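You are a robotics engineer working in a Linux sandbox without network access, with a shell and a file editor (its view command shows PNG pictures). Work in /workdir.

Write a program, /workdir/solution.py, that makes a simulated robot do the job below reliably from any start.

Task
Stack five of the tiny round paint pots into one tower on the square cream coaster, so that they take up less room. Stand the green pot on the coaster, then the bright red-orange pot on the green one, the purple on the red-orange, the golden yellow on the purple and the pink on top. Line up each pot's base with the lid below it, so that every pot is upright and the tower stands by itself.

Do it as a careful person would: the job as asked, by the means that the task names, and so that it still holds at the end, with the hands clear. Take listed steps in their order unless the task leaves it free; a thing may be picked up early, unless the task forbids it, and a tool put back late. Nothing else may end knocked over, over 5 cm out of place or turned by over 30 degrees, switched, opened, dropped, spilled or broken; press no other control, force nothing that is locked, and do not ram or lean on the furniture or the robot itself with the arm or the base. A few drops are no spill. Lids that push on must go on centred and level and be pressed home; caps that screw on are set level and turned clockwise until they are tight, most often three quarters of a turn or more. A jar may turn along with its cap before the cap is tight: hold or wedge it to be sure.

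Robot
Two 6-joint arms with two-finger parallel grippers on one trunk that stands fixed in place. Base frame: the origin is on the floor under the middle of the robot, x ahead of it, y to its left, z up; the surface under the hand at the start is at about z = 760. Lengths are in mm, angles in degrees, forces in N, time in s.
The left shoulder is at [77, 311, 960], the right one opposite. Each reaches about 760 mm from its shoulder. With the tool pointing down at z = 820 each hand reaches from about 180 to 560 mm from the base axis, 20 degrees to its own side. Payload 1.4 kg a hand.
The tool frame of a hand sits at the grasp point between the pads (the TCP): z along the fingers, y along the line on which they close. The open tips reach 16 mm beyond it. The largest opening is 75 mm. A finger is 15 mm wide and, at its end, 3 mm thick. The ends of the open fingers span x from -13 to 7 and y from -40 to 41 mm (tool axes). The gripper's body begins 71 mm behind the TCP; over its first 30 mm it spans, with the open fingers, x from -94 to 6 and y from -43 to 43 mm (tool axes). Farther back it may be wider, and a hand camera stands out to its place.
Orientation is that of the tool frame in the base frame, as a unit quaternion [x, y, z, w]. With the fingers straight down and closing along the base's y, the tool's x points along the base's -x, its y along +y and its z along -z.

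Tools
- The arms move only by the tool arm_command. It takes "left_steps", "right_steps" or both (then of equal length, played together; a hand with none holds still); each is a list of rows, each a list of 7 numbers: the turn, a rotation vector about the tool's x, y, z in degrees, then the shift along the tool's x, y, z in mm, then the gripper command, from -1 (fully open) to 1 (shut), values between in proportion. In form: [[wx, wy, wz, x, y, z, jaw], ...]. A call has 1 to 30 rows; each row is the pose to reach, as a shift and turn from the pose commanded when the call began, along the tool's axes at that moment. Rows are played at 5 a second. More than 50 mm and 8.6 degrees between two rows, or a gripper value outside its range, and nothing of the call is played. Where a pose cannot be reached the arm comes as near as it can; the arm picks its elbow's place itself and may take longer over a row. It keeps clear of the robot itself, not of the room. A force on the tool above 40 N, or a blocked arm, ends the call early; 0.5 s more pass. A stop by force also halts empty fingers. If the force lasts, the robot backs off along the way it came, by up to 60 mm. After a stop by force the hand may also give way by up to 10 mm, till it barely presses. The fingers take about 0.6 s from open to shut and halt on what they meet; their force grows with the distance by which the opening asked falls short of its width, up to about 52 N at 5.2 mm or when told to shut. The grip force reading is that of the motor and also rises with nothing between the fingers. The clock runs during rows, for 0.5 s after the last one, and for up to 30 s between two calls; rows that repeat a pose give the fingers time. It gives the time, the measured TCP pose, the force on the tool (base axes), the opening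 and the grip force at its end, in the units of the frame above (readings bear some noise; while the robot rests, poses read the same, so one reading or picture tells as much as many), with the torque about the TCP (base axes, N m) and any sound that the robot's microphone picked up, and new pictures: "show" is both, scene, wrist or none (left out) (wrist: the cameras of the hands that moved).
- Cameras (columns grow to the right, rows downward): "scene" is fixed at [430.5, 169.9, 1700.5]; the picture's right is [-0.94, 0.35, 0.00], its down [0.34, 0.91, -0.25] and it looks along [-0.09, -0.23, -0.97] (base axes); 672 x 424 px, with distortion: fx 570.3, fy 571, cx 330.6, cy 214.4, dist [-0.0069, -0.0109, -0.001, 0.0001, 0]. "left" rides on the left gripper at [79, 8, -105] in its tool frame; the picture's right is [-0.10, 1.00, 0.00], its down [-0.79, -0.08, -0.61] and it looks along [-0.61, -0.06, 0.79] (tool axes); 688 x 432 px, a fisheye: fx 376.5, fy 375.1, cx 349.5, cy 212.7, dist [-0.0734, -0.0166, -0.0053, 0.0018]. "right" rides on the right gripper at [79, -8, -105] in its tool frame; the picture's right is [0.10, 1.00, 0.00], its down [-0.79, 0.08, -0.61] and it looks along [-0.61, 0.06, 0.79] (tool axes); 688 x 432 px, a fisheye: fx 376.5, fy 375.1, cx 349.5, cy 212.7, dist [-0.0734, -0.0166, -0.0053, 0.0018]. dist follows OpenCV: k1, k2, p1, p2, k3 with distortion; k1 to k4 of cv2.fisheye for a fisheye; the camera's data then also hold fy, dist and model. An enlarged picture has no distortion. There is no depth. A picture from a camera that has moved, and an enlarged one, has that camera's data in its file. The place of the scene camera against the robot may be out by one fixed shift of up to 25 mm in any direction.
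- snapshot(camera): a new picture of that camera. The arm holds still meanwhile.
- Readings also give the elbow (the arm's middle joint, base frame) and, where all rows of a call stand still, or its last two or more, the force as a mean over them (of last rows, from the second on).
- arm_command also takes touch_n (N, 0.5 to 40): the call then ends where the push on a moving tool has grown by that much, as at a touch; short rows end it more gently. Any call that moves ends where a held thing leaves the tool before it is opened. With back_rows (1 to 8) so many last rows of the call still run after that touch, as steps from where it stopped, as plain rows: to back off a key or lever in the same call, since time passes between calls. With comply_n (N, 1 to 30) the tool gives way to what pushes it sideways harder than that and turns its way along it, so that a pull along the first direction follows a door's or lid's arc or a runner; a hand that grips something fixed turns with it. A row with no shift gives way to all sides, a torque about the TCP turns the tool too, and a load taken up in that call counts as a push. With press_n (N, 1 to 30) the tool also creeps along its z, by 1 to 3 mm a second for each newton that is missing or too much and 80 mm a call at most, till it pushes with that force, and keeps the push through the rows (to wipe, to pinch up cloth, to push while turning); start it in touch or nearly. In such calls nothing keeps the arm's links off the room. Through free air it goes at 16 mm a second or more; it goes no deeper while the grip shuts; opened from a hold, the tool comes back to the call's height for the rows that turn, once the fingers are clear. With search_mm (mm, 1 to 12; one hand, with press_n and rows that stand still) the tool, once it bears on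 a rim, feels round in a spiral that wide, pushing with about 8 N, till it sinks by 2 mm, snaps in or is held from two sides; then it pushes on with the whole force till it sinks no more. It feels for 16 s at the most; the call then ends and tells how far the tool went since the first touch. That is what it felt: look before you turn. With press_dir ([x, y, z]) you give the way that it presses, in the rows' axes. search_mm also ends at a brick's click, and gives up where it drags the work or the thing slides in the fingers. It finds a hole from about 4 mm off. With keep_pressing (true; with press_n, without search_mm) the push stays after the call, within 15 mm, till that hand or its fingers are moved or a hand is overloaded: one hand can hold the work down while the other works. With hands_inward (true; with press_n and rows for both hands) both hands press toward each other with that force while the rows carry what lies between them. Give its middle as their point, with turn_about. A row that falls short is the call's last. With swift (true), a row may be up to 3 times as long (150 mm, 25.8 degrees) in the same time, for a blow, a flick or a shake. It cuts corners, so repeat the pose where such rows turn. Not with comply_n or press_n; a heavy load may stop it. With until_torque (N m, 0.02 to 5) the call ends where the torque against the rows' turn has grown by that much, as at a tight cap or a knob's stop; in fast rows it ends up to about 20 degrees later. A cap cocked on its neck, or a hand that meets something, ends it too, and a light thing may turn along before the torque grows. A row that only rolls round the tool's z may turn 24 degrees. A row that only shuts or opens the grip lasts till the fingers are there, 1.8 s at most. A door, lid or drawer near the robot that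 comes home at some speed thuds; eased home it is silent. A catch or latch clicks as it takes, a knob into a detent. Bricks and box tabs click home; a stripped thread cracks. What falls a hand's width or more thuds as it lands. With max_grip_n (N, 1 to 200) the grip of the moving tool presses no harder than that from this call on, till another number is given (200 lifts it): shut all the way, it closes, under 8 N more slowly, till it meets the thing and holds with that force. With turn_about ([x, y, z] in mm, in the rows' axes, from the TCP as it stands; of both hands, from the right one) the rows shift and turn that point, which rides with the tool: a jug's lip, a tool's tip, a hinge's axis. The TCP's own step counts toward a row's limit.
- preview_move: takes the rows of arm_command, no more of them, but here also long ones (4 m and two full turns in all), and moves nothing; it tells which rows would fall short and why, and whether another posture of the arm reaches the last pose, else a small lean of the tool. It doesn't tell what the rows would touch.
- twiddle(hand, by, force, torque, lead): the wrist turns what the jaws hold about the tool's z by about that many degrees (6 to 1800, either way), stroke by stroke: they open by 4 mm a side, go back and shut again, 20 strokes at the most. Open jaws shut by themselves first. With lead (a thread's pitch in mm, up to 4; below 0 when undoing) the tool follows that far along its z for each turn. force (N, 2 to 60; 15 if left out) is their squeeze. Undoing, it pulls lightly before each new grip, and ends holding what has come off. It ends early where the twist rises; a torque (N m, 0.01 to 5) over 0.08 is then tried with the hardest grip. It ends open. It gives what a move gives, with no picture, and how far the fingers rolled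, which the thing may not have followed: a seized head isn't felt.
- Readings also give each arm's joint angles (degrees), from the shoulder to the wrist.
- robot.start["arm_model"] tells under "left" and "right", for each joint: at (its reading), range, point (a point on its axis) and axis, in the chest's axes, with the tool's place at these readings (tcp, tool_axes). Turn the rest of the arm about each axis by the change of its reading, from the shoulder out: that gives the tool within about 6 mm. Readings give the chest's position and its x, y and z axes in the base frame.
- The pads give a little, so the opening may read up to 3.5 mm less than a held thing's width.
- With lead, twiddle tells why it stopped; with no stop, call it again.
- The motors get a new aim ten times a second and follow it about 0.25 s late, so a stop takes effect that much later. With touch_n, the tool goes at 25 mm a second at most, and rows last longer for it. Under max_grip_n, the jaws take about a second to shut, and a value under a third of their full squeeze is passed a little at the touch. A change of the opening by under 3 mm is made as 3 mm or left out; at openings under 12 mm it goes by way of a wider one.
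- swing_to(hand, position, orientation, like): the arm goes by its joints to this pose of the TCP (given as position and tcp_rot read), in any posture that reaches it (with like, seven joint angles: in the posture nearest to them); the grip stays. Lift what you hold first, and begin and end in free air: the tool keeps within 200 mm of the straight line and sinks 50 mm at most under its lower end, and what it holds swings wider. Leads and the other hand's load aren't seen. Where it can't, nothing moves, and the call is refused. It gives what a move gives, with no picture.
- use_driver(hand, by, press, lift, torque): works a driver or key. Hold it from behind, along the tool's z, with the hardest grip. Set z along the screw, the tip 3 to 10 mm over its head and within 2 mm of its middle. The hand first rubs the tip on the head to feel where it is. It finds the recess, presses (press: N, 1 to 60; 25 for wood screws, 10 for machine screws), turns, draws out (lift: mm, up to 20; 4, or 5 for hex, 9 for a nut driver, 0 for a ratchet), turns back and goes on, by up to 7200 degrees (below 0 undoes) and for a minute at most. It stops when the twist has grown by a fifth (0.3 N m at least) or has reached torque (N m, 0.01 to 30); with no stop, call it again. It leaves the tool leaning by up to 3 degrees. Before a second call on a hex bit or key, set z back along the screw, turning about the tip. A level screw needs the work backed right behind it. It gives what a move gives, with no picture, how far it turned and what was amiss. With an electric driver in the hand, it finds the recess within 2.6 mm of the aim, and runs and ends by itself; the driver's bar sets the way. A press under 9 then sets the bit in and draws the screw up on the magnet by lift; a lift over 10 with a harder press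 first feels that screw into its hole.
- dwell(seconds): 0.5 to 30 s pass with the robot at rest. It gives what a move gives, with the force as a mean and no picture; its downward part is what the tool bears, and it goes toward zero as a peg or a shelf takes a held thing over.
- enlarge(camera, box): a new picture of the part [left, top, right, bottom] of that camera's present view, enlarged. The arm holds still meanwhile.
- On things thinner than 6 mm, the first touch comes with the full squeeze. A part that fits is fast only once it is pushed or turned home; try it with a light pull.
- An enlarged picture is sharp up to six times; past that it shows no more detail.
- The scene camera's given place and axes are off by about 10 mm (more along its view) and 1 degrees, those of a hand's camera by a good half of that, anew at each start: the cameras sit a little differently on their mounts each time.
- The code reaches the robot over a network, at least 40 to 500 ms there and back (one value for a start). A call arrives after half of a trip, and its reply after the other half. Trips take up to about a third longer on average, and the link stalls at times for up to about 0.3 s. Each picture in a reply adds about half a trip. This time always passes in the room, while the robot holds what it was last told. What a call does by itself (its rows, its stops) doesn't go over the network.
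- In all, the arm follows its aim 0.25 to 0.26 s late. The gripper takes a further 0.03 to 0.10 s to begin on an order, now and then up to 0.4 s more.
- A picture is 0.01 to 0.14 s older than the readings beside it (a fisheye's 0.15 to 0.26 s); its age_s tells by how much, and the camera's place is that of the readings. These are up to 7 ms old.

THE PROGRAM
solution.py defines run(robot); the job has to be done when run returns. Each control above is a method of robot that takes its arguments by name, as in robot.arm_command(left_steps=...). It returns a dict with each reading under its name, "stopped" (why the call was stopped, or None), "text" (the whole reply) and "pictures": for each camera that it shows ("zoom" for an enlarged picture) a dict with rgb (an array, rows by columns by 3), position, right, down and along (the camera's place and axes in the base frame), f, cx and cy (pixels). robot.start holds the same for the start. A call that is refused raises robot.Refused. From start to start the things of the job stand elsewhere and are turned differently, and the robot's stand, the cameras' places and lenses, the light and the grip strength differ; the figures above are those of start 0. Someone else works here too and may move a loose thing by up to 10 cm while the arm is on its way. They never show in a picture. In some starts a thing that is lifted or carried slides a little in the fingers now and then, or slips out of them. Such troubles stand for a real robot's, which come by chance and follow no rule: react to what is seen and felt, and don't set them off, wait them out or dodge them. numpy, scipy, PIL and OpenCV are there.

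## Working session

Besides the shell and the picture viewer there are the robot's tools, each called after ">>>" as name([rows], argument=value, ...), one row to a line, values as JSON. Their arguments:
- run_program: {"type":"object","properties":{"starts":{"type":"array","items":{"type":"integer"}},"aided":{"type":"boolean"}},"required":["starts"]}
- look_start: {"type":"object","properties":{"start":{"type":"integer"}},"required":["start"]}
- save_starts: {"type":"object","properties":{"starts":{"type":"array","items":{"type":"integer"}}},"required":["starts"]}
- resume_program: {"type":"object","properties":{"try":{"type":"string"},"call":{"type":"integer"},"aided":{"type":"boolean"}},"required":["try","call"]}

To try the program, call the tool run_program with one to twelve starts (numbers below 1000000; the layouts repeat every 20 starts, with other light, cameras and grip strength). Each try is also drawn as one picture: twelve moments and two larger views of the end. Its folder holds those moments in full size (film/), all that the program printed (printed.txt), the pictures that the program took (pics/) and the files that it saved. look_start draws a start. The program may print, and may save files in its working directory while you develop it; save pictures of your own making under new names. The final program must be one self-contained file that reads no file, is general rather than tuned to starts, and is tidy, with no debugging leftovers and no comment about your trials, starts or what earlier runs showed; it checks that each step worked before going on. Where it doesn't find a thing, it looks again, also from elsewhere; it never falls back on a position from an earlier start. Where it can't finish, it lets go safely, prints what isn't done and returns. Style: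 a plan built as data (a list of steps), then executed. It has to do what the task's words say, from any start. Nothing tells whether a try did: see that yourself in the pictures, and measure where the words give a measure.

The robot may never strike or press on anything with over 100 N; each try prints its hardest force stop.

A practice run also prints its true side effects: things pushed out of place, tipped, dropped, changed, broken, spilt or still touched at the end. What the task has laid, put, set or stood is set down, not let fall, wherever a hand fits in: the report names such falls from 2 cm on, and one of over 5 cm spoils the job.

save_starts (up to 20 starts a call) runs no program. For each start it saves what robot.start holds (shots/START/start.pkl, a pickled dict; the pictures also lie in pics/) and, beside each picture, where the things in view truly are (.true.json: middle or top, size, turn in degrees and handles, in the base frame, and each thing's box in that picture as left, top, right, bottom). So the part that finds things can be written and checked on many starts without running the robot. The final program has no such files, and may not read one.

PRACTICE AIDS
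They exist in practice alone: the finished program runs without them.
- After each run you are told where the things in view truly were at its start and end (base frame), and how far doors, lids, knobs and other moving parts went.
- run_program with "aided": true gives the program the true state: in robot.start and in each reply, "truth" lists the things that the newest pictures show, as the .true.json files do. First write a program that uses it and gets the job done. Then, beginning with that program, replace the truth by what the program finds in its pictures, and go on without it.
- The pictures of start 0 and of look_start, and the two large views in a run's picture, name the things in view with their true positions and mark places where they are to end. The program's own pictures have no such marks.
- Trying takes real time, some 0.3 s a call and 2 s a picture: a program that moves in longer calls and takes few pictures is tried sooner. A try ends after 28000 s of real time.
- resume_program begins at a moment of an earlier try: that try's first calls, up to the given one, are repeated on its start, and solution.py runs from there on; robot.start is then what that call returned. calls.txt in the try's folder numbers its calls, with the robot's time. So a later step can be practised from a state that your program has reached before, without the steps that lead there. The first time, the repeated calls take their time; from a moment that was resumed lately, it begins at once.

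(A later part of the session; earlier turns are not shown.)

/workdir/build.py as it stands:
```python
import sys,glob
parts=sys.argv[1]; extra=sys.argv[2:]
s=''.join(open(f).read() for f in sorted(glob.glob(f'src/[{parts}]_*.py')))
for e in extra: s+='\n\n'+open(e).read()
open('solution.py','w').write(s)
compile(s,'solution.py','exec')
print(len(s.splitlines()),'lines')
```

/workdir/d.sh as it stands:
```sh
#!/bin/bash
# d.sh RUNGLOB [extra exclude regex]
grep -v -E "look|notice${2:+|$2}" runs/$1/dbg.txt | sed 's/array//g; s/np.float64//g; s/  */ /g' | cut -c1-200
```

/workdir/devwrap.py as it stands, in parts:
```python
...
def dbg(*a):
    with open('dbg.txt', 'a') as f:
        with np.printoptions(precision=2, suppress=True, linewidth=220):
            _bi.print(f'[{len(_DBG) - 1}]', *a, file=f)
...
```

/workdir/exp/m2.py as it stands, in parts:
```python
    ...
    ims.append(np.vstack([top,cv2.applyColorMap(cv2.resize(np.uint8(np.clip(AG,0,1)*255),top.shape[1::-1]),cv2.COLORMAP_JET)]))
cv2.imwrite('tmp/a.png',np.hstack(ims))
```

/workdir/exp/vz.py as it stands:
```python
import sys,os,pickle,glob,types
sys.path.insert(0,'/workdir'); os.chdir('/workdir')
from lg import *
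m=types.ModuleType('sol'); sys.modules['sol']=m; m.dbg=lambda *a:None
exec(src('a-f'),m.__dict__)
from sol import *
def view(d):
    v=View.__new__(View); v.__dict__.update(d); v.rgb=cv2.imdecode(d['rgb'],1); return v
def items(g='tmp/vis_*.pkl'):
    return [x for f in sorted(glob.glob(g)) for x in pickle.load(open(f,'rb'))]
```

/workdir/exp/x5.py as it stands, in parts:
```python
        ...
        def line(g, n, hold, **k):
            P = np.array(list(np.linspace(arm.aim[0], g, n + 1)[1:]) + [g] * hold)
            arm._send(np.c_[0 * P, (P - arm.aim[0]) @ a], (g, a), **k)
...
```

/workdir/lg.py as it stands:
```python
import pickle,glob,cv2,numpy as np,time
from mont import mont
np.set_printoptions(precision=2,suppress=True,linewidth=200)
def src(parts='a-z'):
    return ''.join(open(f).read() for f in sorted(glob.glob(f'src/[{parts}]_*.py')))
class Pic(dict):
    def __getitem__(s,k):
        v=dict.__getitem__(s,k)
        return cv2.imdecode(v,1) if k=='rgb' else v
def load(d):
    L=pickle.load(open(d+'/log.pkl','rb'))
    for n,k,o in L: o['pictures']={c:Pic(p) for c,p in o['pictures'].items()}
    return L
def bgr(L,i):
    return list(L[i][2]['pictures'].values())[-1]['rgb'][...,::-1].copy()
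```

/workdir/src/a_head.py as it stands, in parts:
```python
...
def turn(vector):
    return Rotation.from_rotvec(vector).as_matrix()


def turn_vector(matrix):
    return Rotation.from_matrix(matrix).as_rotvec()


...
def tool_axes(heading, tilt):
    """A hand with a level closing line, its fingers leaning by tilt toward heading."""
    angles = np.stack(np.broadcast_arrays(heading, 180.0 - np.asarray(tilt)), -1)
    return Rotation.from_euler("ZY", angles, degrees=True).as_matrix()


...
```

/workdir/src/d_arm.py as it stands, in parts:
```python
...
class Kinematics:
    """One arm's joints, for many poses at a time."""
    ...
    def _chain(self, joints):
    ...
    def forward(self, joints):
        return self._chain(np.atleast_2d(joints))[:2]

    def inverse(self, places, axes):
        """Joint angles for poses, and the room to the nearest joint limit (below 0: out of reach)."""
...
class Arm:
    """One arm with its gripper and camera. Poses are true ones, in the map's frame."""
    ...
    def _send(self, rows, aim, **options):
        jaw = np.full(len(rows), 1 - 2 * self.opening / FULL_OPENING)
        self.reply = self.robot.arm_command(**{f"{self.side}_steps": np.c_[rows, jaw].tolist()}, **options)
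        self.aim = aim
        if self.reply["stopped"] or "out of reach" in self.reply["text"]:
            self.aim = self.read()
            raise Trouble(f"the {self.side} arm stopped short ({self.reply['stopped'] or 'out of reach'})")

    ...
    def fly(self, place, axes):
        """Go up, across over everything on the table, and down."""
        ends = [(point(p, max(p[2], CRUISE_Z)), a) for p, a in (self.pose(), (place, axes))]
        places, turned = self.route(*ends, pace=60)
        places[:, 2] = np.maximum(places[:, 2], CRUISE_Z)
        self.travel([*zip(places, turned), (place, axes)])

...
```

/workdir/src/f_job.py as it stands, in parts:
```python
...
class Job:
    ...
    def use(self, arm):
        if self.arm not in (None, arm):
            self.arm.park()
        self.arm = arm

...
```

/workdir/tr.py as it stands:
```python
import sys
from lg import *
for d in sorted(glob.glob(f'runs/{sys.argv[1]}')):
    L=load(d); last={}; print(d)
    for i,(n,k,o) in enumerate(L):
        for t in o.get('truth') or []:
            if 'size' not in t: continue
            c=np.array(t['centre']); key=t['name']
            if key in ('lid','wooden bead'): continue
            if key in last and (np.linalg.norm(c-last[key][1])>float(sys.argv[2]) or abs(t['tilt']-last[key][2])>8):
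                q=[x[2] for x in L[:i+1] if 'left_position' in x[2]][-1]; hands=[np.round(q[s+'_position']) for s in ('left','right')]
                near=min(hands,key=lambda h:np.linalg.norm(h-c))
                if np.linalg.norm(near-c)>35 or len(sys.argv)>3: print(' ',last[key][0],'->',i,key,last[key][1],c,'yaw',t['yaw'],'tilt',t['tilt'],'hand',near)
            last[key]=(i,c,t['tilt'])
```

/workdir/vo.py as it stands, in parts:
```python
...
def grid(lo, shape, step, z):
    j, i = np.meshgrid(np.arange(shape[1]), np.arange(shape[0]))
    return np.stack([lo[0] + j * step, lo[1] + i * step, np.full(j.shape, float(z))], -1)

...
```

```bash
cd /workdir && ./d.sh 015_start22 "setting|STEP" | awk -F'[][]' '$2>=136 && $2<=184' | cut -c1-150; python3 tr.py '015_start22' 1.5 x | grep -v lid | awk '$3>120 && $3<190' | grep -v purple| cut -c1-160; echo; ./d.sh 015_start29 "setting|STEP" | awk -F'[][]' '$2>=140 && $2<=194' | cut -c1-150
```

```text
[138] held (([-2.27, -0.1 , 6.58]), ([-0.46, 0.01, -0.89]), 1.1, 0.77) 24.8
[139] measure None (([550.09, -8.17, 807.45]), ([0.09, 0.02, 0.31]), 0.87, 'red-orange')
[142] held (([-2.26, -0.06, 6.61]), ([-0.47, 0. , -0.88]), 0.1, 0.79) 24.8
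[142] lower 14.0 [ 0.89 0.18 17.53] [3.6, -1.8, -0.9]
[145] held (([-2.26, -0.06, 6.6 ]), ([-0.47, 0. , -0.88]), 0.8, 0.8) 24.8
[145] lower 5.0 [-2.01 1.5 0.96] [1.9, -1.8, -0.7]
[148] held (([-2.27, -0.06, 6.59]), ([-0.46, 0. , -0.89]), 0.4, 0.78) 24.8
[148] lower 5.0 [-1.7 0.56 1.39] [-3.2, 2.1, -1.8]
[151] held (([-2.27, -0.05, 6.59]), ([-0.46, -0. , -0.89]), 0.1, 0.81) 24.8
[151] lower 5.0 [ 0.31 -0.46 6.45] [-10.1, 4.4, -1.1]
[151] below (0.67, ([ 0.08, -0.11, -0.3 ]))
[154] held (([-2.27, -0.07, 6.59]), ([-0.46, 0. , -0.89]), 0.7, 0.82) 24.8
[154] lower -1.0 [ 1.97 -1.86 -0.42] [-7.6, 3.5, 0.0]
[157] held (([-2.28, -0.06, 6.57]), ([-0.46, 0. , -0.89]), 0.0, 0.78) 24.8
[157] lower 5.0 [-1.01 0.09 0.71] [2.0, -0.5, -1.7]
[157] below (0.23, ([-0.08, 0.12, -0.3 ]))
[160] held (([-2.26, -0.07, 6.6 ]), ([-0.47, 0. , -0.88]), 0.4, 0.81) 24.8
[160] lower -1.0 [ 1.11 -1.35 1.05] [4.3, -1.8, 0.8]
[163] held (([-2.27, -0.04, 6.59]), ([-0.46, -0. , -0.89]), 0.3, 0.76) 24.8
[163] lower 5.0 [-1.08 0.31 4.43] [-9.8, 5.5, -0.9]
[163] below (0.27, ([ 0.27, 0.05, -0.3 ]))
[166] held (([-2.26, -0.06, 6.6 ]), ([-0.47, 0. , -0.88]), 0.2, 0.83) 24.8
[166] lower -1.0 [ 0.88 -0.81 3.59] [-8.1, 4.0, -0.3]
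[169] held (([-2.27, -0.07, 6.58]), ([-0.46, 0. , -0.89]), 0.5, 0.81) 24.8
[169] lower -2.5 [ 1.52 -1.45 0.08] [-4.8, 3.6, 0.3]
[172] held (([-2.26, -0.07, 6.61]), ([-0.47, 0. , -0.88]), 0.3, 0.8) 24.8
[172] lower 5.0 [ 1.84 -1.37 9.56] [-0.2, 0.6, -0.4]
[175] held (([-2.28, -0.07, 6.57]), ([-0.46, 0. , -0.89]), 0.1, 0.79) 24.8
[175] lower 5.0 [ 0.02 -0.31 2.16] [5.4, -3.0, 0.3]
[175] below (0.26, ([ 0.12, 0.13, -0.3 ]))
[178] held (([-2.28, -0.05, 6.57]), ([-0.46, 0. , -0.89]), 0.4, 0.82) 24.8
[178] lower -1.0 [ 0.28 -0.76 -0.42] [2.8, -1.3, 0.1]
[182] measure None (([550.2 , -8.68, 827.39]), ([ 0.12, -0.51, -0.07]), 0.9, 'purple')
[182] CHECK purple [ 0.12 -0.51 -0.07]
[182] grip yellow [((3.2), 'left', (28.0), (-60.0), 75), ((4.1), 'right', (28.0), (120.0), 75)]
  151 -> 152 orange paint pot [543.  -6. 797.] [546.  -8. 797.] yaw 145.0 tilt 0 hand [543.  -2. 830.]

[141] held (([-3.66, 0.1 , -0.3 ]), ([-0.04, 0.04, -1. ]), 2.1, 0.81) 23.9
[142] measure None (([ 374.39, -176.35, 805.66]), ([ 0.6 , 0.32, -1.86]), 0.5, 'red-orange')
[145] held (([-3.66, 0.05, -0.25]), ([-0.04, 0.04, -1. ]), 0.3, 0.86) 23.9
[145] lower 14.0 [ 0.26 -0.67 15.4 ] [-4.1, -1.3, -0.4]
[148] held (([-3.66, 0.05, -0.24]), ([-0.04, 0.04, -1. ]), 0.0, 0.84) 23.9
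[148] lower 5.0 [-0.27 -0.06 6.46] [-2.5, -0.9, -0.8]
[148] below (0.36, ([ 0.27, -0.11, -0.3 ]))
[151] held (([-3.66, 0.05, -0.24]), ([-0.04, 0.04, -1. ]), 0.3, 0.82) 23.9
[151] lower -1.0 [0.84 0.25 1.76] [-4.8, -1.9, -0.1]
[154] held (([-3.66, 0.05, -0.24]), ([-0.04, 0.04, -1. ]), 0.2, 0.8) 23.9
[154] lower -2.5 [1.24 0.44 1.82] [-3.6, -1.7, 0.2]
[157] held (([-3.66, 0.05, -0.24]), ([-0.04, 0.04, -1. ]), 0.7, 0.86) 23.9
[157] lower 5.0 [2.53 1.38 6.86] [3.4, -0.1, -0.5]
[160] held (([-3.66, 0.06, -0.24]), ([-0.04, 0.04, -1. ]), 0.4, 0.79) 23.9
[160] lower 5.0 [-2.04 -0.18 4.7 ] [0.9, 0.0, -2.0]
[163] held (([-3.65, 0.06, -0.24]), ([-0.04, 0.04, -1. ]), 0.7, 0.83) 23.9
[163] lower 5.0 [3.34 1.35 6.95] [3.0, 1.2, 0.1]
[166] held (([-3.65, 0.06, -0.23]), ([-0.04, 0.04, -1. ]), 0.2, 0.82) 23.9
[166] lower 5.0 [-1.12 -0.22 4.2 ] [1.8, 0.8, -0.9]
[166] below (0.16, ([ 0.53, -0.15, -0.3 ]))
[169] held (([-3.66, 0.06, -0.25]), ([-0.04, 0.04, -1. ]), 0.7, 0.84) 23.9
[170] measure None (([ 375.91, -175.38, 805.05]), ([ 1.52, 0.97, -0.61]), 0.46, 'red-orange')
[173] held (([-3.66, 0.05, -0.26]), ([-0.04, 0.04, -1. ]), 0.5, 0.85) 23.9
[173] lower 14.0 [-0.04 -0.4 15.73] [-1.5, 0.4, -0.6]
[176] held (([-3.66, 0.05, -0.26]), ([-0.04, 0.04, -1. ]), 0.5, 0.8) 23.9
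[176] lower 5.0 [-0.73 -1.11 4.18] [0.4, 0.4, 0.4]
[179] held (([-3.66, 0.05, -0.27]), ([-0.04, 0.04, -1. ]), 0.1, 0.83) 23.9
[179] lower -1.0 [ 0.97 -0.41 1.87] [0.5, -0.5, 0.8]
[182] held (([-3.66, 0.05, -0.27]), ([-0.04, 0.04, -1. ]), 0.2, 0.82) 23.9
[182] lower -2.5 [0.83 0.28 1.76] [-1.5, -0.2, 2.5]
[185] held (([-3.66, 0.05, -0.27]), ([-0.04, 0.04, -1. ]), 0.1, 0.83) 23.9
[185] lower -4.0 [1. 0.42 1.67] [0.1, -0.2, 3.3]
[188] held (([-3.66, 0.05, -0.28]), ([-0.04, 0.04, -1. ]), 0.1, 0.82) 23.9
[188] lower -5.5 [1.05 0.55 1.59] [-0.6, 0.7, 3.9]
[192] measure None (([ 377.17, -181.87, 827.26]), ([ 1.27, -6.5 , 2.21]), 0.69, 'purple')
[192] CHECK purple [ 1.27 -6.5 2.21]
[192] TROUBLE the purple pot is not seen to stand true
```

```bash
cd /workdir/exp && cat > f1.py <<'E'
from vz import *
def calls(d):
    L=load(d); st=L[0][2]; out=[]
    K={s:Kinematics(st,s) for s in ('left','right')}
    rd=lambda o,s:(np.array(o[s+'_position'],float),Rotation.from_quat(o[s+'_tcp_rot']).as_matrix())
    aim={s:rd(st,s) for s in K}; last={s:rd(st,s) for s in K}
    for i,(n,k,o) in enumerate(L):
        if n!='arm_command': continue
        s='left' if 'left_steps' in k else 'right'; rows=np.array(k[s+'_steps']); p,A=aim[s]
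        P=p+rows[:,3:6]@A.T; R=A@turn(np.radians(rows[:,:3]))
        J=np.degrees(K[s].inverse(P,R)[0]); q0=np.degrees(K[s].inverse(*last[s])[0][0]); last[s]=rd(o,s); q1=np.degrees(K[s].inverse(*last[s])[0][0])
        a0=np.degrees(K[s].inverse(p,A)[0][0])
        aim[s]=rd(o,s) if o['stopped'] else (P[-1],R[-1])
        out.append(dict(i=i,side=s,J=J,q0=q0,q1=q1,a0=a0,jaw=rows[-1,6],z=last[s][0][2],p=last[s][0],t=o['time_s'],stopped=o['stopped'],F=o[s+'_wrist_force']))
    return out
if __name__=='__main__':
    C=calls('runs/'+sys.argv[1])
    for c in C:
        if int(sys.argv[2])<=c['i']<=int(sys.argv[3]):
            J=c['J']; k=np.where(np.abs(np.diff(J,axis=0)).max(1)<1e-3)[0]; pk=J[k[-1]] if len(k) else J[-1]
            print(c['i'],c['side'][0],len(J),'moved',(c['q1']-c['q0']).round(2),'peak-end',(pk-c['q1']).round(2),'z',c['z'])
E
python3 f1.py 015_start22 125 180 | sed 's/  */ /g'; python3 f1.py 015_start29 143 190 | sed 's/  */ /g'; python3 - <<'E'
import sys; sys.path.insert(0,'/workdir/exp')
from vz import *
L=load('runs/015_start22'); o=L[143][2]
print({k:v for k,v in o.items() if k.startswith('left')})
E
```

```text
126 l 10 moved [ 0.41 2.84 2.11 -5.06 -0.42 -0.7 ] peak-end [ 0.28 0.92 0.01 0.28 -0.37 -0.47] z 803.7
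127 l 5 moved [ 0.03 1.05 -0.52 -0.39 -0.05 -0.24] peak-end [ 0.28 0.59 -0.27 -0.28 -0.37 -0.31] z 798.5
130 l 9 moved [ 0.02 1.64 1.65 -3.29 0.01 0.02] peak-end [-0.12 0.91 0.35 -0.21 -0.42 0.24] z 781.3
133 l 8 moved [ 0.07 0.08 -0.13 0.17 0.01 -0.06] peak-end [-0.06 0.03 -0.02 -0.09 -0.3 0.05] z 781.1
136 l 17 moved [ 5.99 19.6 -56.18 34.73 2.32 5.48] peak-end [ 0.45 2.04 -3.32 2.03 0.33 0.39] z 864.6
140 l 9 moved [ 0.01 -0.41 4.4 -3.13 0.17 -0.02] peak-end [ 0.47 -0.78 1.2 -0.88 0.4 0.39] z 847.7
143 l 9 moved [ 0.07 0.35 2.82 -2.46 0.06 -0.08] peak-end [ 0.31 0.51 0.42 -0.54 0.01 0.61] z 831.5
146 l 5 moved [ 0.04 -0.26 0.51 -0.54 0.01 0.44] peak-end [ 0.27 -1.11 0.28 -0.42 0.06 0.2 ] z 831.8
149 l 5 moved [ 0.03 -0.01 -0.92 0.47 0.03 -0.09] peak-end [ 0.11 0.04 -0.44 0.17 0.09 -0.27] z 836.4
152 l 8 moved [ 0.02 -0.06 1.83 -2.39 -0.03 0.15] peak-end [-0.2 0.89 -0.03 0.55 -0.21 0.19] z 829.6
155 l 6 moved [-0.01 -0.12 -0.32 1.18 -0.02 -0.29] peak-end [ 0.03 0.39 -1.76 1.26 0.18 -0.16] z 831.2
158 l 6 moved [-0.1 0.09 -0.08 -0.47 -0.08 0.07] peak-end [-0.04 1. -0.97 0.1 0.24 0.28] z 831.4
161 l 7 moved [ 0.04 0.09 -1.51 1.89 0.22 0.09] peak-end [-0.13 -0.6 -0.12 -0.2 -0.03 -0.41] z 836.7
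164 l 7 moved [-0.01 0. 0.73 -1.08 -0.11 -0.11] peak-end [-0.22 0.89 0.61 -0.64 -0.25 -0.22] z 833.9
167 l 7 moved [ 0.06 0.19 0.52 -0.82 0. -0.08] peak-end [-0.26 0.31 1.15 -0.66 -0.26 -0.27] z 830.2
170 l 8 moved [ 0.07 -0. -2.12 2.13 0.33 0.3 ] peak-end [-0.01 -1.03 0.56 -0.31 -0.11 -0.02] z 839.4
173 l 6 moved [-0.04 -0.1 1.66 -1.19 -0.08 -0.17] peak-end [-0.23 -1.24 0.69 -0.4 -0.4 -0.44] z 832.6
176 l 7 moved [-0.03 -0.02 0.69 -0.79 -0.15 -0.15] peak-end [-0.22 0.8 0.17 0.01 -0.21 -0.31] z 829.9
179 l 4 moved [-0.06 -0.1 0.21 -0.23 -0.12 -0.02] peak-end [ 0.06 0.1 -0.54 0.53 0.03 -0.05] z 830.0
180 l 6 moved [-0.06 -0.54 -6.11 7.26 0.03 -0.09] peak-end [ 0.08 -0.02 -2.29 1.41 -0.19 -0.07] z 860.7
143 r 11 moved [-0.72 -4.55 12.45 -9.67 -1.11 -1.24] peak-end [-0.33 -1.03 0.28 -0.35 -0.33 -0.07] z 838.3
146 r 8 moved [ 0.06 1.03 0.81 -1.79 -0.24 0.52] peak-end [-0.34 0.65 0.33 -0.45 -0.28 0.06] z 829.2
149 r 8 moved [ 0.08 0.47 0.53 -1.33 0.09 -0.03] peak-end [-0.13 0.97 0.32 -0.46 -0.38 -0.42] z 824.2
152 r 6 moved [-0.07 0.16 -0.26 0.21 -0.03 -0.07] peak-end [-0.25 1. 0.75 -1.05 -0.35 -0.36] z 824.3
155 r 7 moved [-0.05 -0.77 -0.23 0.47 -0.22 -0.03] peak-end [-0.16 -0.7 -0.67 0.56 -0.09 -0.36] z 829.5
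158 r 7 moved [0.09 0.2 0.34 0.43 0.11 0.06] peak-end [0.11 0.74 0.11 0.2 0.13 0.03] z 827.5
161 r 5 moved [-0.04 -0.05 -0.64 -0.25 -0.02 -0.48] peak-end [ 0.09 0.37 -0.36 -0.19 0.24 0.09] z 829.7
164 r 6 moved [-0.03 0.2 0.54 0.09 0.04 0.3 ] peak-end [0.15 0.5 0.27 0.37 0.25 0.28] z 826.9
167 r 6 moved [-0.15 0.03 -7.68 6.82 -0.04 -0.13] peak-end [-0.27 0.67 -0.76 0.53 0.06 -0.24] z 856.6
171 r 9 moved [ 0.09 -1.28 6.69 -5.16 0.06 0.08] peak-end [ 0.21 -0.24 -0.14 0. 0.27 0.34] z 837.8
174 r 8 moved [ 0.11 1.91 0.18 -1.23 0.14 0.09] peak-end [ 0.18 0.63 0.4 -0.46 0.13 0.34] z 826.2
177 r 7 moved [ 0.15 0.26 0.14 -0.77 -0.02 0.15] peak-end [ 0.11 0.93 0.86 -1.06 -0.19 -0.1 ] z 823.9
180 r 6 moved [ 0.04 0.08 -0.02 -0.06 -0. -0.08] peak-end [ 0.21 1.04 0.97 -1.26 -0.2 -0.19] z 823.5
183 r 6 moved [-0.09 -0.05 0.08 -0.15 0.03 0.02] peak-end [-0.23 1.37 0.93 -1.36 -0.25 -0.28] z 823.4
186 r 7 moved [ 0.06 0.03 0.03 -0.09 -0.11 -0.06] peak-end [-0.37 1.47 1.08 -1.63 -0.06 -0.2 ] z 823.1
189 r 4 moved [ 0. -0.26 0.11 0.14 0. 0. ] peak-end [-0.15 0.93 0.46 -1.47 0.06 0.05] z 824.2
190 r 7 moved [ 0.05 -3.11 -4.11 7.91 -0.06 0.04] peak-end [-0.08 -0.68 -0.48 0.29 0.11 0.03] z 859.4
{'left_position': [539.9, 0.8, 831.5], 'left_tcp_rot': [0.415, 0.879, -0.12, 0.201], 'left_wrist_force': [1.9, -1.8, -0.7], 'left_moment': [0.07, -0.01, -0.03], 'left_grip_width': 24.8, 'left_grasp_force': 15.5, 'left_joint angles': [29.9, 61.5, 0.0, 46.7, 47.3, 78.4, -18.0], 'left_elbow': [278.0, 174.0, 1086.2], "left joints allow a turn about the tool's z of": [100.0, -140.0]}
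```

```bash
cd /workdir/exp && cat > f2.py <<'E'
from f1 import *
C=calls('runs/015_start22'); L=load('runs/015_start22'); t=None
for c in C:
    if 149<=c['i']<=173:
        print(c['i'],'dt',round(c['t']-L[c['i']-3][2].get('time_s',0),1),'q1',c['q1'].round(2),L[c['i']][2]['left_joint angles'][1:5])
        print('    sh',(np.r_[c['a0'][1],c['J'][:,1]]-c['q0'][1]).round(2),'->',(c['q1']-c['q0'])[1].round(2))
        print('    el',(np.r_[c['a0'][2],c['J'][:,2]]-c['q0'][2]).round(2),'->',(c['q1']-c['q0'])[2].round(2))
        print('    wr',(np.r_[c['a0'][3],c['J'][:,3]]-c['q0'][3]).round(2),'->',(c['q1']-c['q0'])[3].round(2))
print(L[170][2]['text'][:700])
E
python3 f2.py | sed 's/  */ /g'
```

```text
149 dt 2.8 q1 [ 29.96 61.18 46.31 47.13 78.44 -17.76] [61.2, 0.0, 46.2, 47.3]
 sh [-0.31 0. 0.03 0.03 0.03 -0.15] -> -0.01
 el [-0.22 -0.56 -1.36 -1.36 -1.36 -0.86] -> -0.92
 wr [-0.12 0.18 0.65 0.65 0.65 0.35] -> 0.47
152 dt 3.5 q1 [ 29.98 61.12 48.14 44.74 78.41 -17.61] [61.1, 0.0, 48.2, 44.8]
 sh [-0.14 0.25 0.64 0.73 0.83 0.83 0.83 0.43 0.03] -> -0.06
 el [0.06 0.27 0.49 1.14 1.8 1.8 1.8 1.55 1.3 ] -> 1.83
 wr [-0.13 -0.28 -0.42 -1.13 -1.84 -1.84 -1.84 -1.69 -1.54] -> -2.39
155 dt 3.1 q1 [ 29.97 60.99 47.82 45.92 78.39 -17.9 ] [61.1, 0.0, 47.7, 46.1]
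 sh [ 0.09 0.21 0.24 0.26 0.26 0.26 -0.11] -> -0.12
 el [-0.53 -0.51 -1.3 -2.08 -2.08 -2.08 -1.58] -> -0.32
 wr [0.85 0.18 1.31 2.44 2.44 2.44 2.14] -> 1.18
158 dt 3.0 q1 [ 29.87 61.08 47.73 45.45 78.31 -17.83] [61.0, 0.0, 47.8, 45.3]
 sh [0.02 0.37 0.71 1.09 1.09 1.09 0.29] -> 0.09
 el [-1.26 -0.99 -0.71 -1.05 -1.05 -1.05 -0.55] -> -0.08
 wr [ 0.96 0.33 -0.3 -0.36 -0.36 -0.36 -0.06] -> -0.47
161 dt 3.2 q1 [ 29.91 61.17 46.22 47.34 78.53 -17.74] [61.2, 0.0, 46.2, 47.4]
 sh [ 0.2 -0.13 -0.46 -0.52 -0.52 -0.52 -0.33 -0.14] -> 0.09
 el [-0.47 -0.59 -0.71 -1.63 -1.63 -1.63 -1.38 -1.13] -> -1.51
 wr [0.41 0.35 0.3 1.7 1.7 1.7 1.55 1.4 ] -> 1.89
164 dt 3.3 q1 [ 29.89 61.17 46.96 46.26 78.42 -17.85] [61.2, 0.0, 46.9, 46.3]
 sh [-0.23 0.21 0.65 0.89 0.89 0.89 0.49 0.09] -> 0.0
 el [0.38 0.43 0.49 1.35 1.35 1.35 1.1 0.85] -> 0.73
 wr [-0.5 -0.46 -0.42 -1.72 -1.72 -1.72 -1.57 -1.42] -> -1.08
167 dt 3.2 q1 [ 29.96 61.35 47.47 45.43 78.42 -17.93] [61.3, 0.0, 47.6, 45.4]
 sh [ 0.09 0.41 0.46 0.5 0.5 0.5 0.22 -0.06] -> 0.19
 el [0.11 0.49 1.08 1.66 1.66 1.66 1.41 1.16] -> 0.52
 wr [-0.34 -0.42 -0.95 -1.49 -1.49 -1.49 -1.34 -1.19] -> -0.82
170 dt 3.4 q1 [ 30.02 61.35 45.36 47.56 78.74 -17.63] [61.3, 0.0, 45.4, 47.6]
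 sh [-0.25 -0.47 -0.7 -0.92 -1.04 -1.04 -1.04 -0.65 -0.26] -> -0.0
 el [ 0.65 0.26 -0.13 -0.51 -1.56 -1.56 -1.56 -1.31 -1.06] -> -2.12
 wr [-0.36 -0.18 -0. 0.18 1.82 1.82 1.82 1.67 1.52] -> 2.13
173 dt 3.0 q1 [ 29.98 61.25 47.02 46.38 78.67 -17.79] [61.1, 0.0, 47.3, 46.2]
 sh [-0.26 -0.63 -0.99 -1.35 -1.35 -1.35 -0.55] -> -0.1
 el [1.06 0.87 0.69 2.35 2.35 2.35 1.85] -> 1.66
 wr [-0.61 -0.58 -0.54 -1.59 -1.59 -1.59 -1.29] -> -1.19
time_s: 256.8
left_position: [543.5, -2.0, 839.4]
left_tcp_rot: [0.412, 0.879, -0.119, 0.21]
left_wrist_force: [-0.2, 0.6, -0.4]
left_moment: [-0.01, 0.0, -0.02]
left_grip_width: 24.8
left_grasp_force: 14.9
left_joint angles: [30.0, 61.3, 0.0, 45.4, 47.6, 78.7, -17.6]
left_elbow: [277.8, 173.9, 1087.1]
right_position: [225.2, -517.3, 1011.7]
right_tcp_rot: [0.343, 0.939, -0.005, 0.025]
right_wrist_force: [0.9, -0.5, -0.4]
right_moment: [-0.03, -0.01, -0.05]
right_grip_width: 56.4
right_grasp_force: 0.0
right_joint angles: [-51.6, 7.4, 0.0, 89.0, 80.8, 88.9, -11.4]
right_elbow: [94.0, -341.8, 1222.1]
left joints allow a turn about the tool's z of: [100.0, -140.0]
chest position: [-0.3, -0.1, 
```

```bash
cd /workdir/exp && cat > f3.py <<'E'
from f1 import *
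import matplotlib; matplotlib.use('Agg'); import matplotlib.pyplot as plt
run=sys.argv[1]; C=calls('runs/'+run); L=load('runs/'+run); st=L[0][2]
K={s:Kinematics(st,s) for s in ('left','right')}
T=[];E=[];I=[];S=[]
for c in C:
    o=L[c['i']][2]; s=c['side']
    tcp,tool,piv,ax=K[s]._chain(np.radians(c['q1'])[None])
    F=np.array(o[s+'_wrist_force']); M=np.array(o[s+'_moment'])
    tau=np.cross(ax[0],(tcp[0]-piv[0])/1000)@F+ax[0]@M
    T.append(-tau); E.append(c['J'][-1]-c['q1']); I.append(c['i']); S.append(s=='left')
T=np.array(T);E=np.array(E);I=np.array(I);S=np.array(S)
fig,a=plt.subplots(2,3,figsize=(15,8))
for j,x in enumerate(a.ravel()):
    x.scatter(E[S,j],T[S,j],c=I[S],marker='x',cmap='jet'); x.scatter(E[~S,j],T[~S,j],c=I[~S],s=10,cmap='jet'); x.grid(); x.set_title(str(j))
plt.tight_layout(); plt.savefig('tmp/a.png',dpi=80)
E
python3 f3.py 015_start22
```

```text
Traceback (most recent call last):
  File "/workdir/exp/f3.py", line 2, in <module>
    import matplotlib; matplotlib.use('Agg'); import matplotlib.pyplot as plt
    ^^^^^^^^^^^^^^^^^
ModuleNotFoundError: No module named 'matplotlib'
```

View /workdir/tmp/a.png

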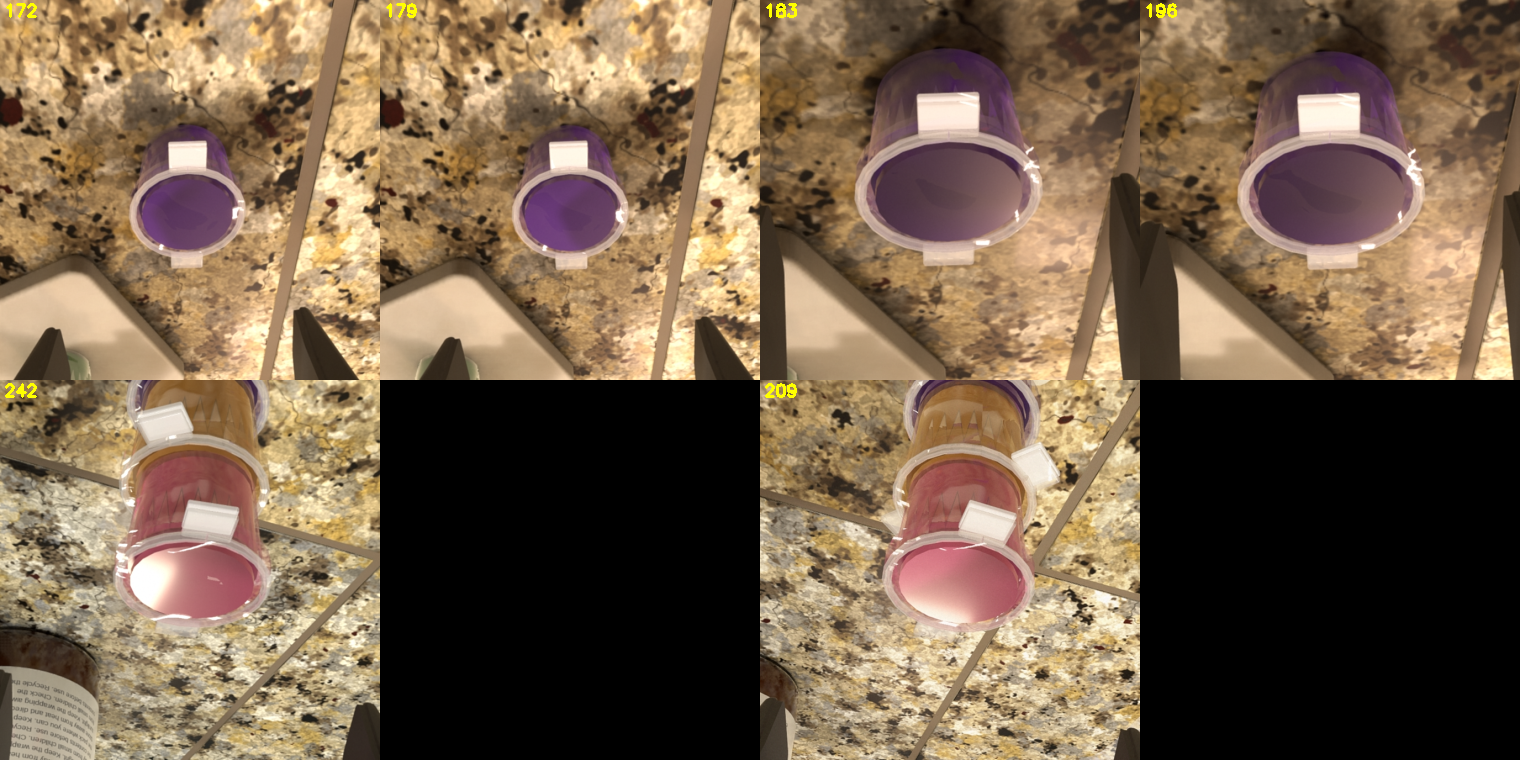

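```bash
cd /workdir/exp && cat > pl.py <<'E'
import cv2,numpy as np
def scatter(x,y,c=None,title='',W=420,H=320,lim=None):
    im=np.full((H,W,3),255,np.uint8); x=np.asarray(x,float); y=np.asarray(y,float)
    x0,x1,y0,y1=lim or (x.min(),x.max(),y.min(),y.max())
    X=lambda v:int(25+(v-x0)/(x1-x0+1e-9)*(W-40)); Y=lambda v:int(H-20-(v-y0)/(y1-y0+1e-9)*(H-40))
    cv2.line(im,(X(0),0),(X(0),H),(200,200,200)); cv2.line(im,(0,Y(0)),(W,Y(0)),(200,200,200))
    c=np.zeros(len(x)) if c is None else np.asarray(c,float)
    col=cv2.applyColorMap(np.uint8(255*(c-c.min())/(np.ptp(c)+1e-9))[:,None],cv2.COLORMAP_JET)[:,0]
    for a,b,k in zip(x,y,col): cv2.circle(im,(X(a),Y(b)),2,tuple(int(v) for v in k),-1)
    cv2.putText(im,f'{title} x {x0:.2f}..{x1:.2f} y {y0:.2f}..{y1:.2f}',(4,13),0,0.42,(0,0,0)); cv2.rectangle(im,(0,0),(W-1,H-1),(0,0,0))
    return im
def grid(ims,cols,f='/workdir/tmp/a.png'):
    while len(ims)%cols: ims=ims+[np.full_like(ims[0],255)]
    cv2.imwrite(f,np.vstack([np.hstack(ims[i:i+cols]) for i in range(0,len(ims),cols)]))
E
sed -i '2d' f3.py && sed -i '/^fig,a=/,$d' f3.py && cat >> f3.py <<'E'
from pl import *
grid([scatter(E[:,j],T[:,j],S,f'j{j}') for j in range(6)],3)
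E
python3 f3.py 015_start22
```

```text
(no output)
```

View /workdir/tmp/a.png

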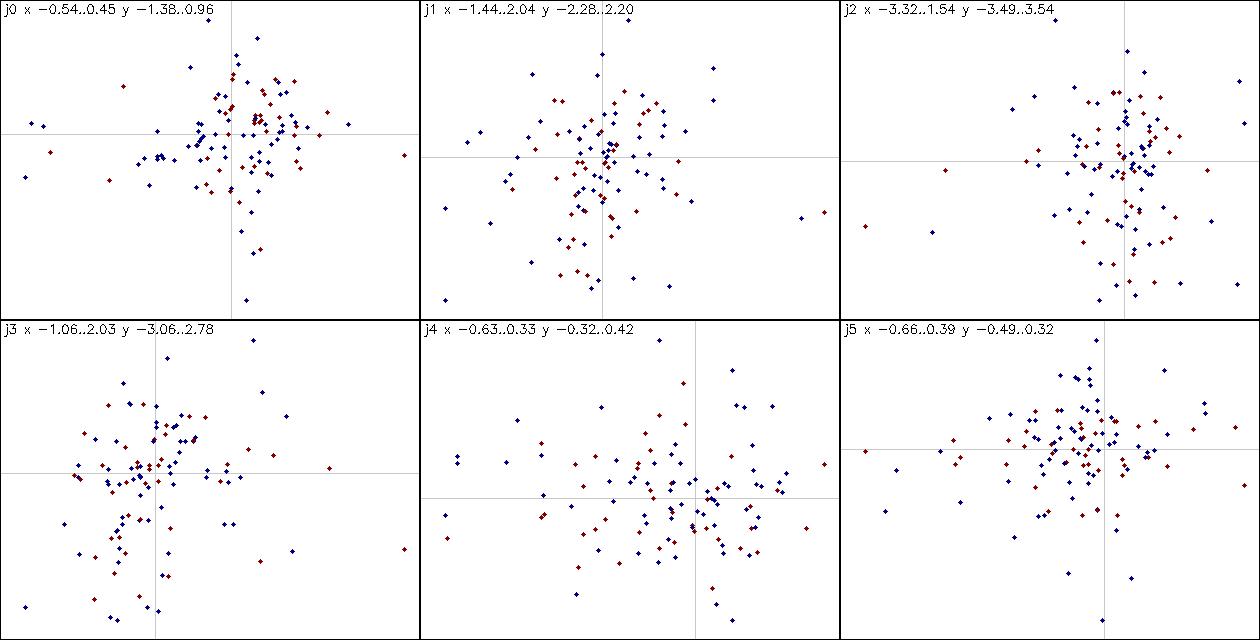

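```bash
cd /workdir/exp && cat > f4.py <<'E'
from f1 import *
run=sys.argv[1]; C=calls('runs/'+run); L=load('runs/'+run); st=L[0][2]
K={s:Kinematics(st,s) for s in ('left','right')}
rd=lambda o,s:(np.array(o[s+'_position'],float),Rotation.from_quat(o[s+'_tcp_rot']).as_matrix())
def cam(p): return np.array(p['position']),Rotation.from_matrix(np.array([p['right'],p['down'],p['along']]).T).as_matrix()
M={}
for s in K:
    p,A=rd(st,s); c,B=cam(st['pictures'][s]); M[s]=((c-p)@A,A.T@B)
print([k for k in L[144][2]])
for c in C:
    i=c['i']; s=c['side']
    if int(sys.argv[2])<=i<=int(sys.argv[3]) and L[i+1][0]=='snapshot':
        cp,B=cam(L[i+1][2]['pictures'][s]); A=B@M[s][1].T; p=cp-A@M[s][0]
        q=np.degrees(K[s].inverse(p,A)[0][0])
        print(i,'later',(p-c['p']).round(1),(q-c['q1']).round(2),'aim-q',(c['J'][-1]-c['q1']).round(2))
E
python3 f4.py 015_start22 120 182 | sed 's/  */ /g'; sed -n '150,160p' ../runs/015_start22/calls.txt | cut -c1-200
```

```text
['stopped', 'text', 'taken', 'truth', 'pictures']
123 later [-0.9 0.1 -0.1] [ 0.05 -0.07 0.09 0.12 0.03 -0.09] aim-q [ 0.07 0.38 0.32 -0.14 -0.39 -0.41]
127 later [-1. 0.3 -0. ] [ 0.04 -0.09 0.12 0.13 0.04 -0.12] aim-q [ 0.06 -0.21 0.23 0.02 -0.25 -0.06]
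130 later [-0.7 0.6 -0.2] [-0.04 -0.09 0.22 -0.07 -0.05 -0.06] aim-q [ 0. 0.11 -0.15 0.09 -0.3 -0.01]
133 later [-0.8 0.2 -0. ] [ 0. -0.16 0.32 -0.19 -0.02 0.03] aim-q [-0.06 0.03 -0.02 -0.09 -0.3 0.05]
136 later [-0.8 0.5 -0.1] [ 0.01 -0.3 0.57 -0.18 0.04 -0.1 ] aim-q [ 0.45 2.04 -3.32 2.03 0.33 0.39]
140 later [-0.9 0.3 0.1] [ 0.03 -0.41 0.75 -0.33 0.01 -0.11] aim-q [ 0.25 0.02 0.7 -0.58 0.28 0.14]
143 later [-0.9 0.2 -0.1] [ 0.02 -0.16 0.28 -0.01 -0. 0.03] aim-q [ 0.09 -0.23 -0.08 -0.24 -0.11 0.36]
146 later [-0.7 0.3 0.1] [ 0. -0.26 0.48 -0.2 -0.01 -0.02] aim-q [ 0.09 -0.31 -0.22 -0.12 -0.06 -0.05]
149 later [-0.8 0.7 0.4] [-0.01 -0.26 0.37 0.01 -0.02 -0.16] aim-q [ 0.08 -0.14 0.06 -0.13 -0.03 -0.02]
152 later [-0.5 1.3 0.3] [-0.07 -0.32 0.53 -0.14 0.02 -0.12] aim-q [ 0.02 0.09 -0.53 0.85 -0.09 -0.06]
155 later [-0.9 0.5 0.2] [ 0.01 -0.2 0.31 0.03 0.03 -0.04] aim-q [ 0.09 0.02 -1.26 0.96 0.06 0.09]
158 later [-0.7 0.2 -0.2] [ 0.05 -0.27 0.56 -0.29 0.1 0.03] aim-q [ 0.16 0.2 -0.47 0.41 0.12 0.03]
161 later [-0.3 0.2 0.2] [-0.01 -0.13 0.2 -0.04 -0.04 -0.08] aim-q [ 0.03 -0.23 0.38 -0.5 -0.15 -0.16]
164 later [-0.8 0.4 -0.1] [ 0.03 -0.22 0.41 -0.11 0.11 0.05] aim-q [-0. 0.09 0.11 -0.34 -0.13 0.03]
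167 later [-1. 0.1 0.2] [ 0.04 -0.28 0.47 -0.14 0. -0.02] aim-q [-0.04 -0.25 0.65 -0.36 -0.14 -0.02]
170 later [-1.1 0.5 0.5] [ 0. -0.36 0.56 -0.11 -0.06 -0.04] aim-q [-0. -0.26 1.06 -0.61 -0.23 -0.27]
173 later [-1.2 0.4 0. ] [ 0.03 -0.42 0.8 -0.35 0. -0.03] aim-q [-0.01 -0.44 0.19 -0.1 -0.28 -0.19]
176 later [-1.1 0.4 -0.1] [ 0.02 -0.45 0.91 -0.46 -0.02 -0.09] aim-q [ 0. -0. -0.33 0.31 -0.09 -0.06]
180 later [-1. 0. 0.2] [ 0.07 -0.23 0.38 -0.06 0.05 -0.01] aim-q [ 0.08 -0.02 -2.29 1.41 -0.19 -0.07]
150 234.3 s snapshot
151 235.2 s enlarge
152 237.6 s arm_command
153 237.8 s snapshot
154 238.7 s enlarge
155 240.7 s arm_command
156 240.8 s snapshot
157 241.7 s enlarge
158 243.7 s arm_command
159 243.8 s snapshot
160 244.7 s enlarge
```

```bash
cd /workdir/exp && cat > f5.py <<'E'
from f1 import *
from pl import *
if not os.path.exists('tmp/calls.pkl'):
    pickle.dump({d:calls(d) for d in sorted(glob.glob('runs/01[45]*'))},open('tmp/calls.pkl','wb'))
D=pickle.load(open('tmp/calls.pkl','rb'))
ims=[]
for kind in ('travel','creep'):
  for j in (1,2,3):
    x=[];y=[];c=[]
    for n,(d,C) in enumerate(D.items()):
        for k in C:
            J=k['J']
            if k['stopped'] or len(J)<4 or len(J)==30: continue
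            same=np.abs(np.diff(J,axis=0)).max(1)<1e-3
            if same.all(): continue
            if kind=='travel' and same[-1] and not same[-2]:
                v=J[-2]-J[-4]; pk=J[-1]
                if abs(v[j])<1: continue
            elif kind=='creep' and same.sum()==2 and not same[-1]:
                pk=J[np.where(same)[0][0]]; v=k['q1']-k['q0']
                if abs(v[j])<0.5: continue
            else: continue
            x.append(k['q1'][2]); y.append(np.sign(v[j])*(pk-k['q1'])[j]); c.append(np.sign(v[j]))
    ims.append(scatter(x,y,c,f'{kind} j{j}',lim=(15,130,-1.5,4)))
grid(ims,3)
E
python3 f5.py
```

```text
(no output)
```

View /workdir/tmp/a.png

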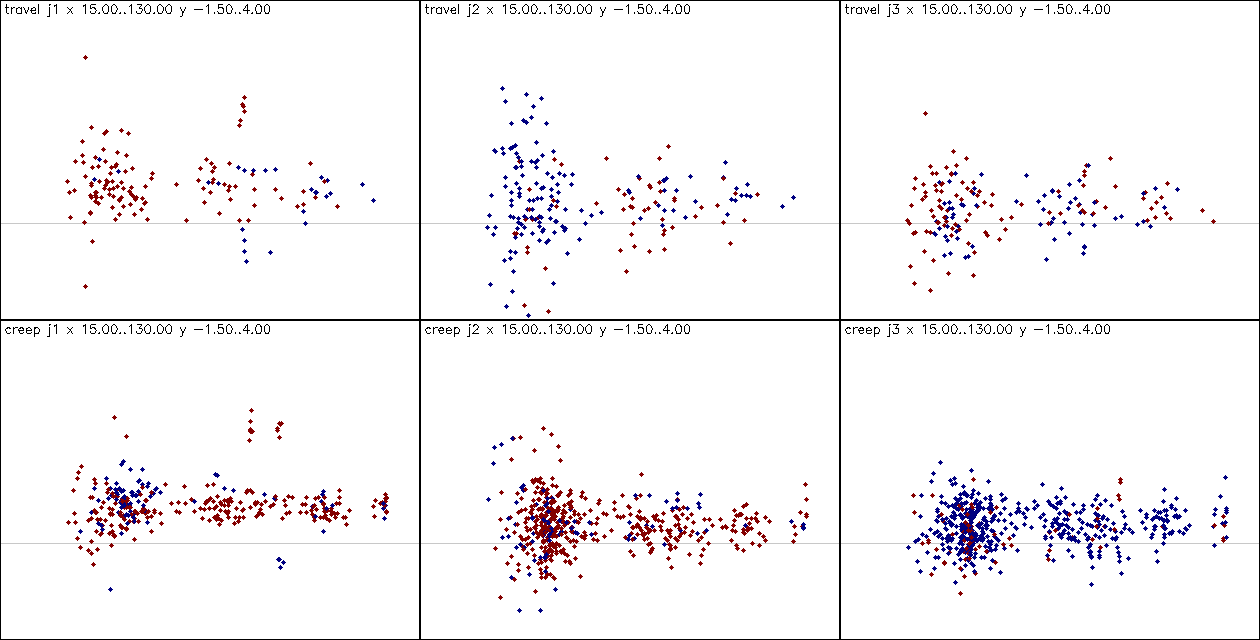

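```bash
cd /workdir && cat > exp/stair.py <<'E'

def _real_run(robot):
    arm = Arm(robot, "right")
    def rowsto(Q):
        P, R = arm.model.forward(np.array(Q))
        arm._send(np.c_[np.degrees(turn_vector(arm.aim[1].T @ R)), (P - arm.aim[0]) @ arm.aim[1]], (P[-1], R[-1]))
    place, axes = np.array([543., -4, 890]), tool_axes(30, 20)
    arm.fly(place, axes)
    q = arm.model.inverse(place, axes)[0][0]
    dbg(np.degrees(q))
    for d, step, n, rep in (([0,0,1,0,0,0], 0.1, 25, 2), ([0,0,-1,0,0,0], 0.1, 25, 2), ([0,-.36,.8,-.45,0,0], 0.25, 25, 2), ([0,.36,-.8,.45,0,0], 0.25, 25, 2),
                    ([0,1,0,0,0,0], 0.1, 25, 2), ([0,-1,0,0,0,0], 0.1, 25, 2), ([0,0,0,1,0,0], 0.1, 20, 2), ([0,0,0,-1,0,0], 0.1, 20, 2)):
        dbg('seg', d)
        for _ in range(n):
            q = q + np.radians(step) * np.array(d)
            rowsto([q] * rep)
E
python3 build.py a-f devwrap.py exp/stair.py
```

```text
1363 lines
```

>>> run_program(starts=[22], aided=true)

```text
start 22: the program crashed; ended at 4 s after 2 calls; force stops 0; side effects: none; picture: runs/016_start22/film.png
truly, at the start (base frame, mm): green paint pot middle [396.0, 99.0, 769.0], turned 135.0 degrees; square clay coaster middle [543.0, -4.0, 764.0], turned 50.0 degrees; orange paint pot middle [587.0, -64.0, 769.0], turned 135.0 degrees; purple paint pot middle [481.0, 85.0, 769.0], turned 135.0 degrees; yellow paint pot middle [368.0, 14.0, 769.0], turned 135.0 degrees; pink paint pot middle [530.0, -120.0, 769.0], turned 135.0 degrees; green paint pot lid middle [396.0, 99.0, 779.0], turned to -0.0 degrees (shut 0.0, open 150.0); purple paint pot lid middle [481.0, 84.0, 779.0], turned to -0.0 degrees (shut 0.0, open 150.0); yellow paint pot lid middle [368.0, 14.0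, 779.0], turned to -0.0 degrees (shut 0.0, open 150.0); tea light carton lid middle [382.0, -329.0, 829.0], turned to -0.0 degrees (shut 0.0, open 170.0); pink paint pot lid middle [531.0, -121.0, 779.0], turned to -0.0 degrees (shut 0.0, open 150.0); tea light carton middle [381.0, -327.0, 794.0], turned 125.0 degrees; lid middle [442.0, -360.0, 868.0], turned 135.0 degrees; oil bottle middle [442.0, -360.0, 816.0], turned 135.0 degrees; orange paint pot lid middle [587.0, -64.0, 779.0], turned to -0.0 degrees (shut 0.0, open 150.0); toffee bag middle [525.0, -320.0, 785.0], turned 120.0 degrees
truly, at the end (base frame, mm): green paint pot middle [396.0, 99.0, 769.0], turned 135.0 degrees; square clay coaster middle [543.0, -4.0, 764.0], turned 50.0 degrees; orange paint pot middle [587.0, -64.0, 769.0], turned 135.0 degrees; purple paint pot middle [481.0, 85.0, 769.0], turned 135.0 degrees; yellow paint pot middle [368.0, 14.0, 769.0], turned 135.0 degrees; pink paint pot middle [530.0, -120.0, 769.0], turned 135.0 degrees; orange paint pot lid middle [587.0, -64.0, 779.0], turned to -0.0 degrees (shut 0.0, open 150.0); purple paint pot lid middle [481.0, 84.0, 779.0], turned to -0.0 degrees (shut 0.0, open 150.0); pink paint pot lid middle [531.0, -121.0, 779.0], turned to -0.0 degrees (shut 0.0, open 150.0); green paint pot lid middle [396.0, 99.0, 779.0], turned to -0.0 degrees (shut 0.0, open 150.0); yellow paint pot lid middle [368.0, 14.0, 779.0], turned to -0.0 degrees (shut 0.0, open 150.0); lid middle [663.0, -199.0, 880.0], turned 129.0 degrees; vitamin bottle middle [663.0, -199.0, 823.0], turned 129.0 degrees; sticky note pad middle [607.0, -255.0, 784.0], turned 130.0 degrees; laptop docking station middle [612.0, -285.0, 771.0], turned 117.0 degrees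; toffee bag middle [525.0, -320.0, 785.0], turned 120.0 degrees
truly, parts that move: green paint pot lid turns from 0 (shut) to 150 (open) degrees: -0 at the start, -0 to -0 on the way, -0 at the end; purple paint pot lid turns from 0 (shut) to 150 (open) degrees: -0 at the start, -0 to -0 on the way, -0 at the end; yellow paint pot lid turns from 0 (shut) to 150 (open) degrees: -0 at the start, -0 to -0 on the way, -0 at the end; tea light carton lid turns from 0 (shut) to 170 (open) degrees: -0 at the start, -0 to -0 on the way, -0 at the end; pink paint pot lid turns from 0 (shut) to 150 (open) degrees: -0 at the start, -0 to -0 on the way, -0 at the end; orange paint pot lid turns from 0 (shut) to 150 (open) degrees: -0 at the start, -0 to -0 on the way, -0 at the end
Traceback (most recent call last):
  File "solution.py", line 1322, in run
    _real_run(_Rec(robot))
    ~~~~~~~~~^^^^^^^^^^^^^
  File "solution.py", line 1363, in _real_run
    rowsto([q] * rep)
    ~~~~~~^^^^^^^^^^^
  File "solution.py", line 1353, in rowsto
    arm._send(np.c_[np.degrees(turn_vector(arm.aim[1].T @ R)), (P - arm.aim[0]) @ arm.aim[1]], (P[-1], R[-1]))
    ~~~~~~~~~^^^^^^^^^^^^^^^^^^^^^^^^^^^^^^^^^^^^^^^^^^^^^^^^^^^^^^^^^^^^^^^^^^^^^^^^^^^^^^^^^^^^^^^^^^^^^^^^^
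  File "solution.py", line 621, in _send
    self.reply = self.robot.arm_command(**{f"{self.side}_steps": np.c_[rows, jaw].tolist()}, **options)
                 ~~~~~~~~~~~~~~~~~~~~~~^^^^^^^^^^^^^^^^^^^^^^^^^^^^^^^^^^^^^^^^^^^^^^^^^^^^^^^^^^^^^^^^
  File "solution.py", line 1318, in g
    o = f(**k); s._keep(n, k, o); return o
Refused: row 1 steps farther than a row can; nothing moved
```

```bash
cd /workdir && sed -i 's/np.array(\[543., -4, 890\]), tool_axes(30, 20)/np.array([540., -10, 860]), tool_axes(30, 32)/; s/q = arm.model.inverse(place, axes)\[0\]\[0\]/arm.travel([(place, axes)]); q = arm.model.inverse(*arm.aim)[0][0]/' exp/stair.py && python3 build.py a-f devwrap.py exp/stair.py
```

```text
1363 lines
```

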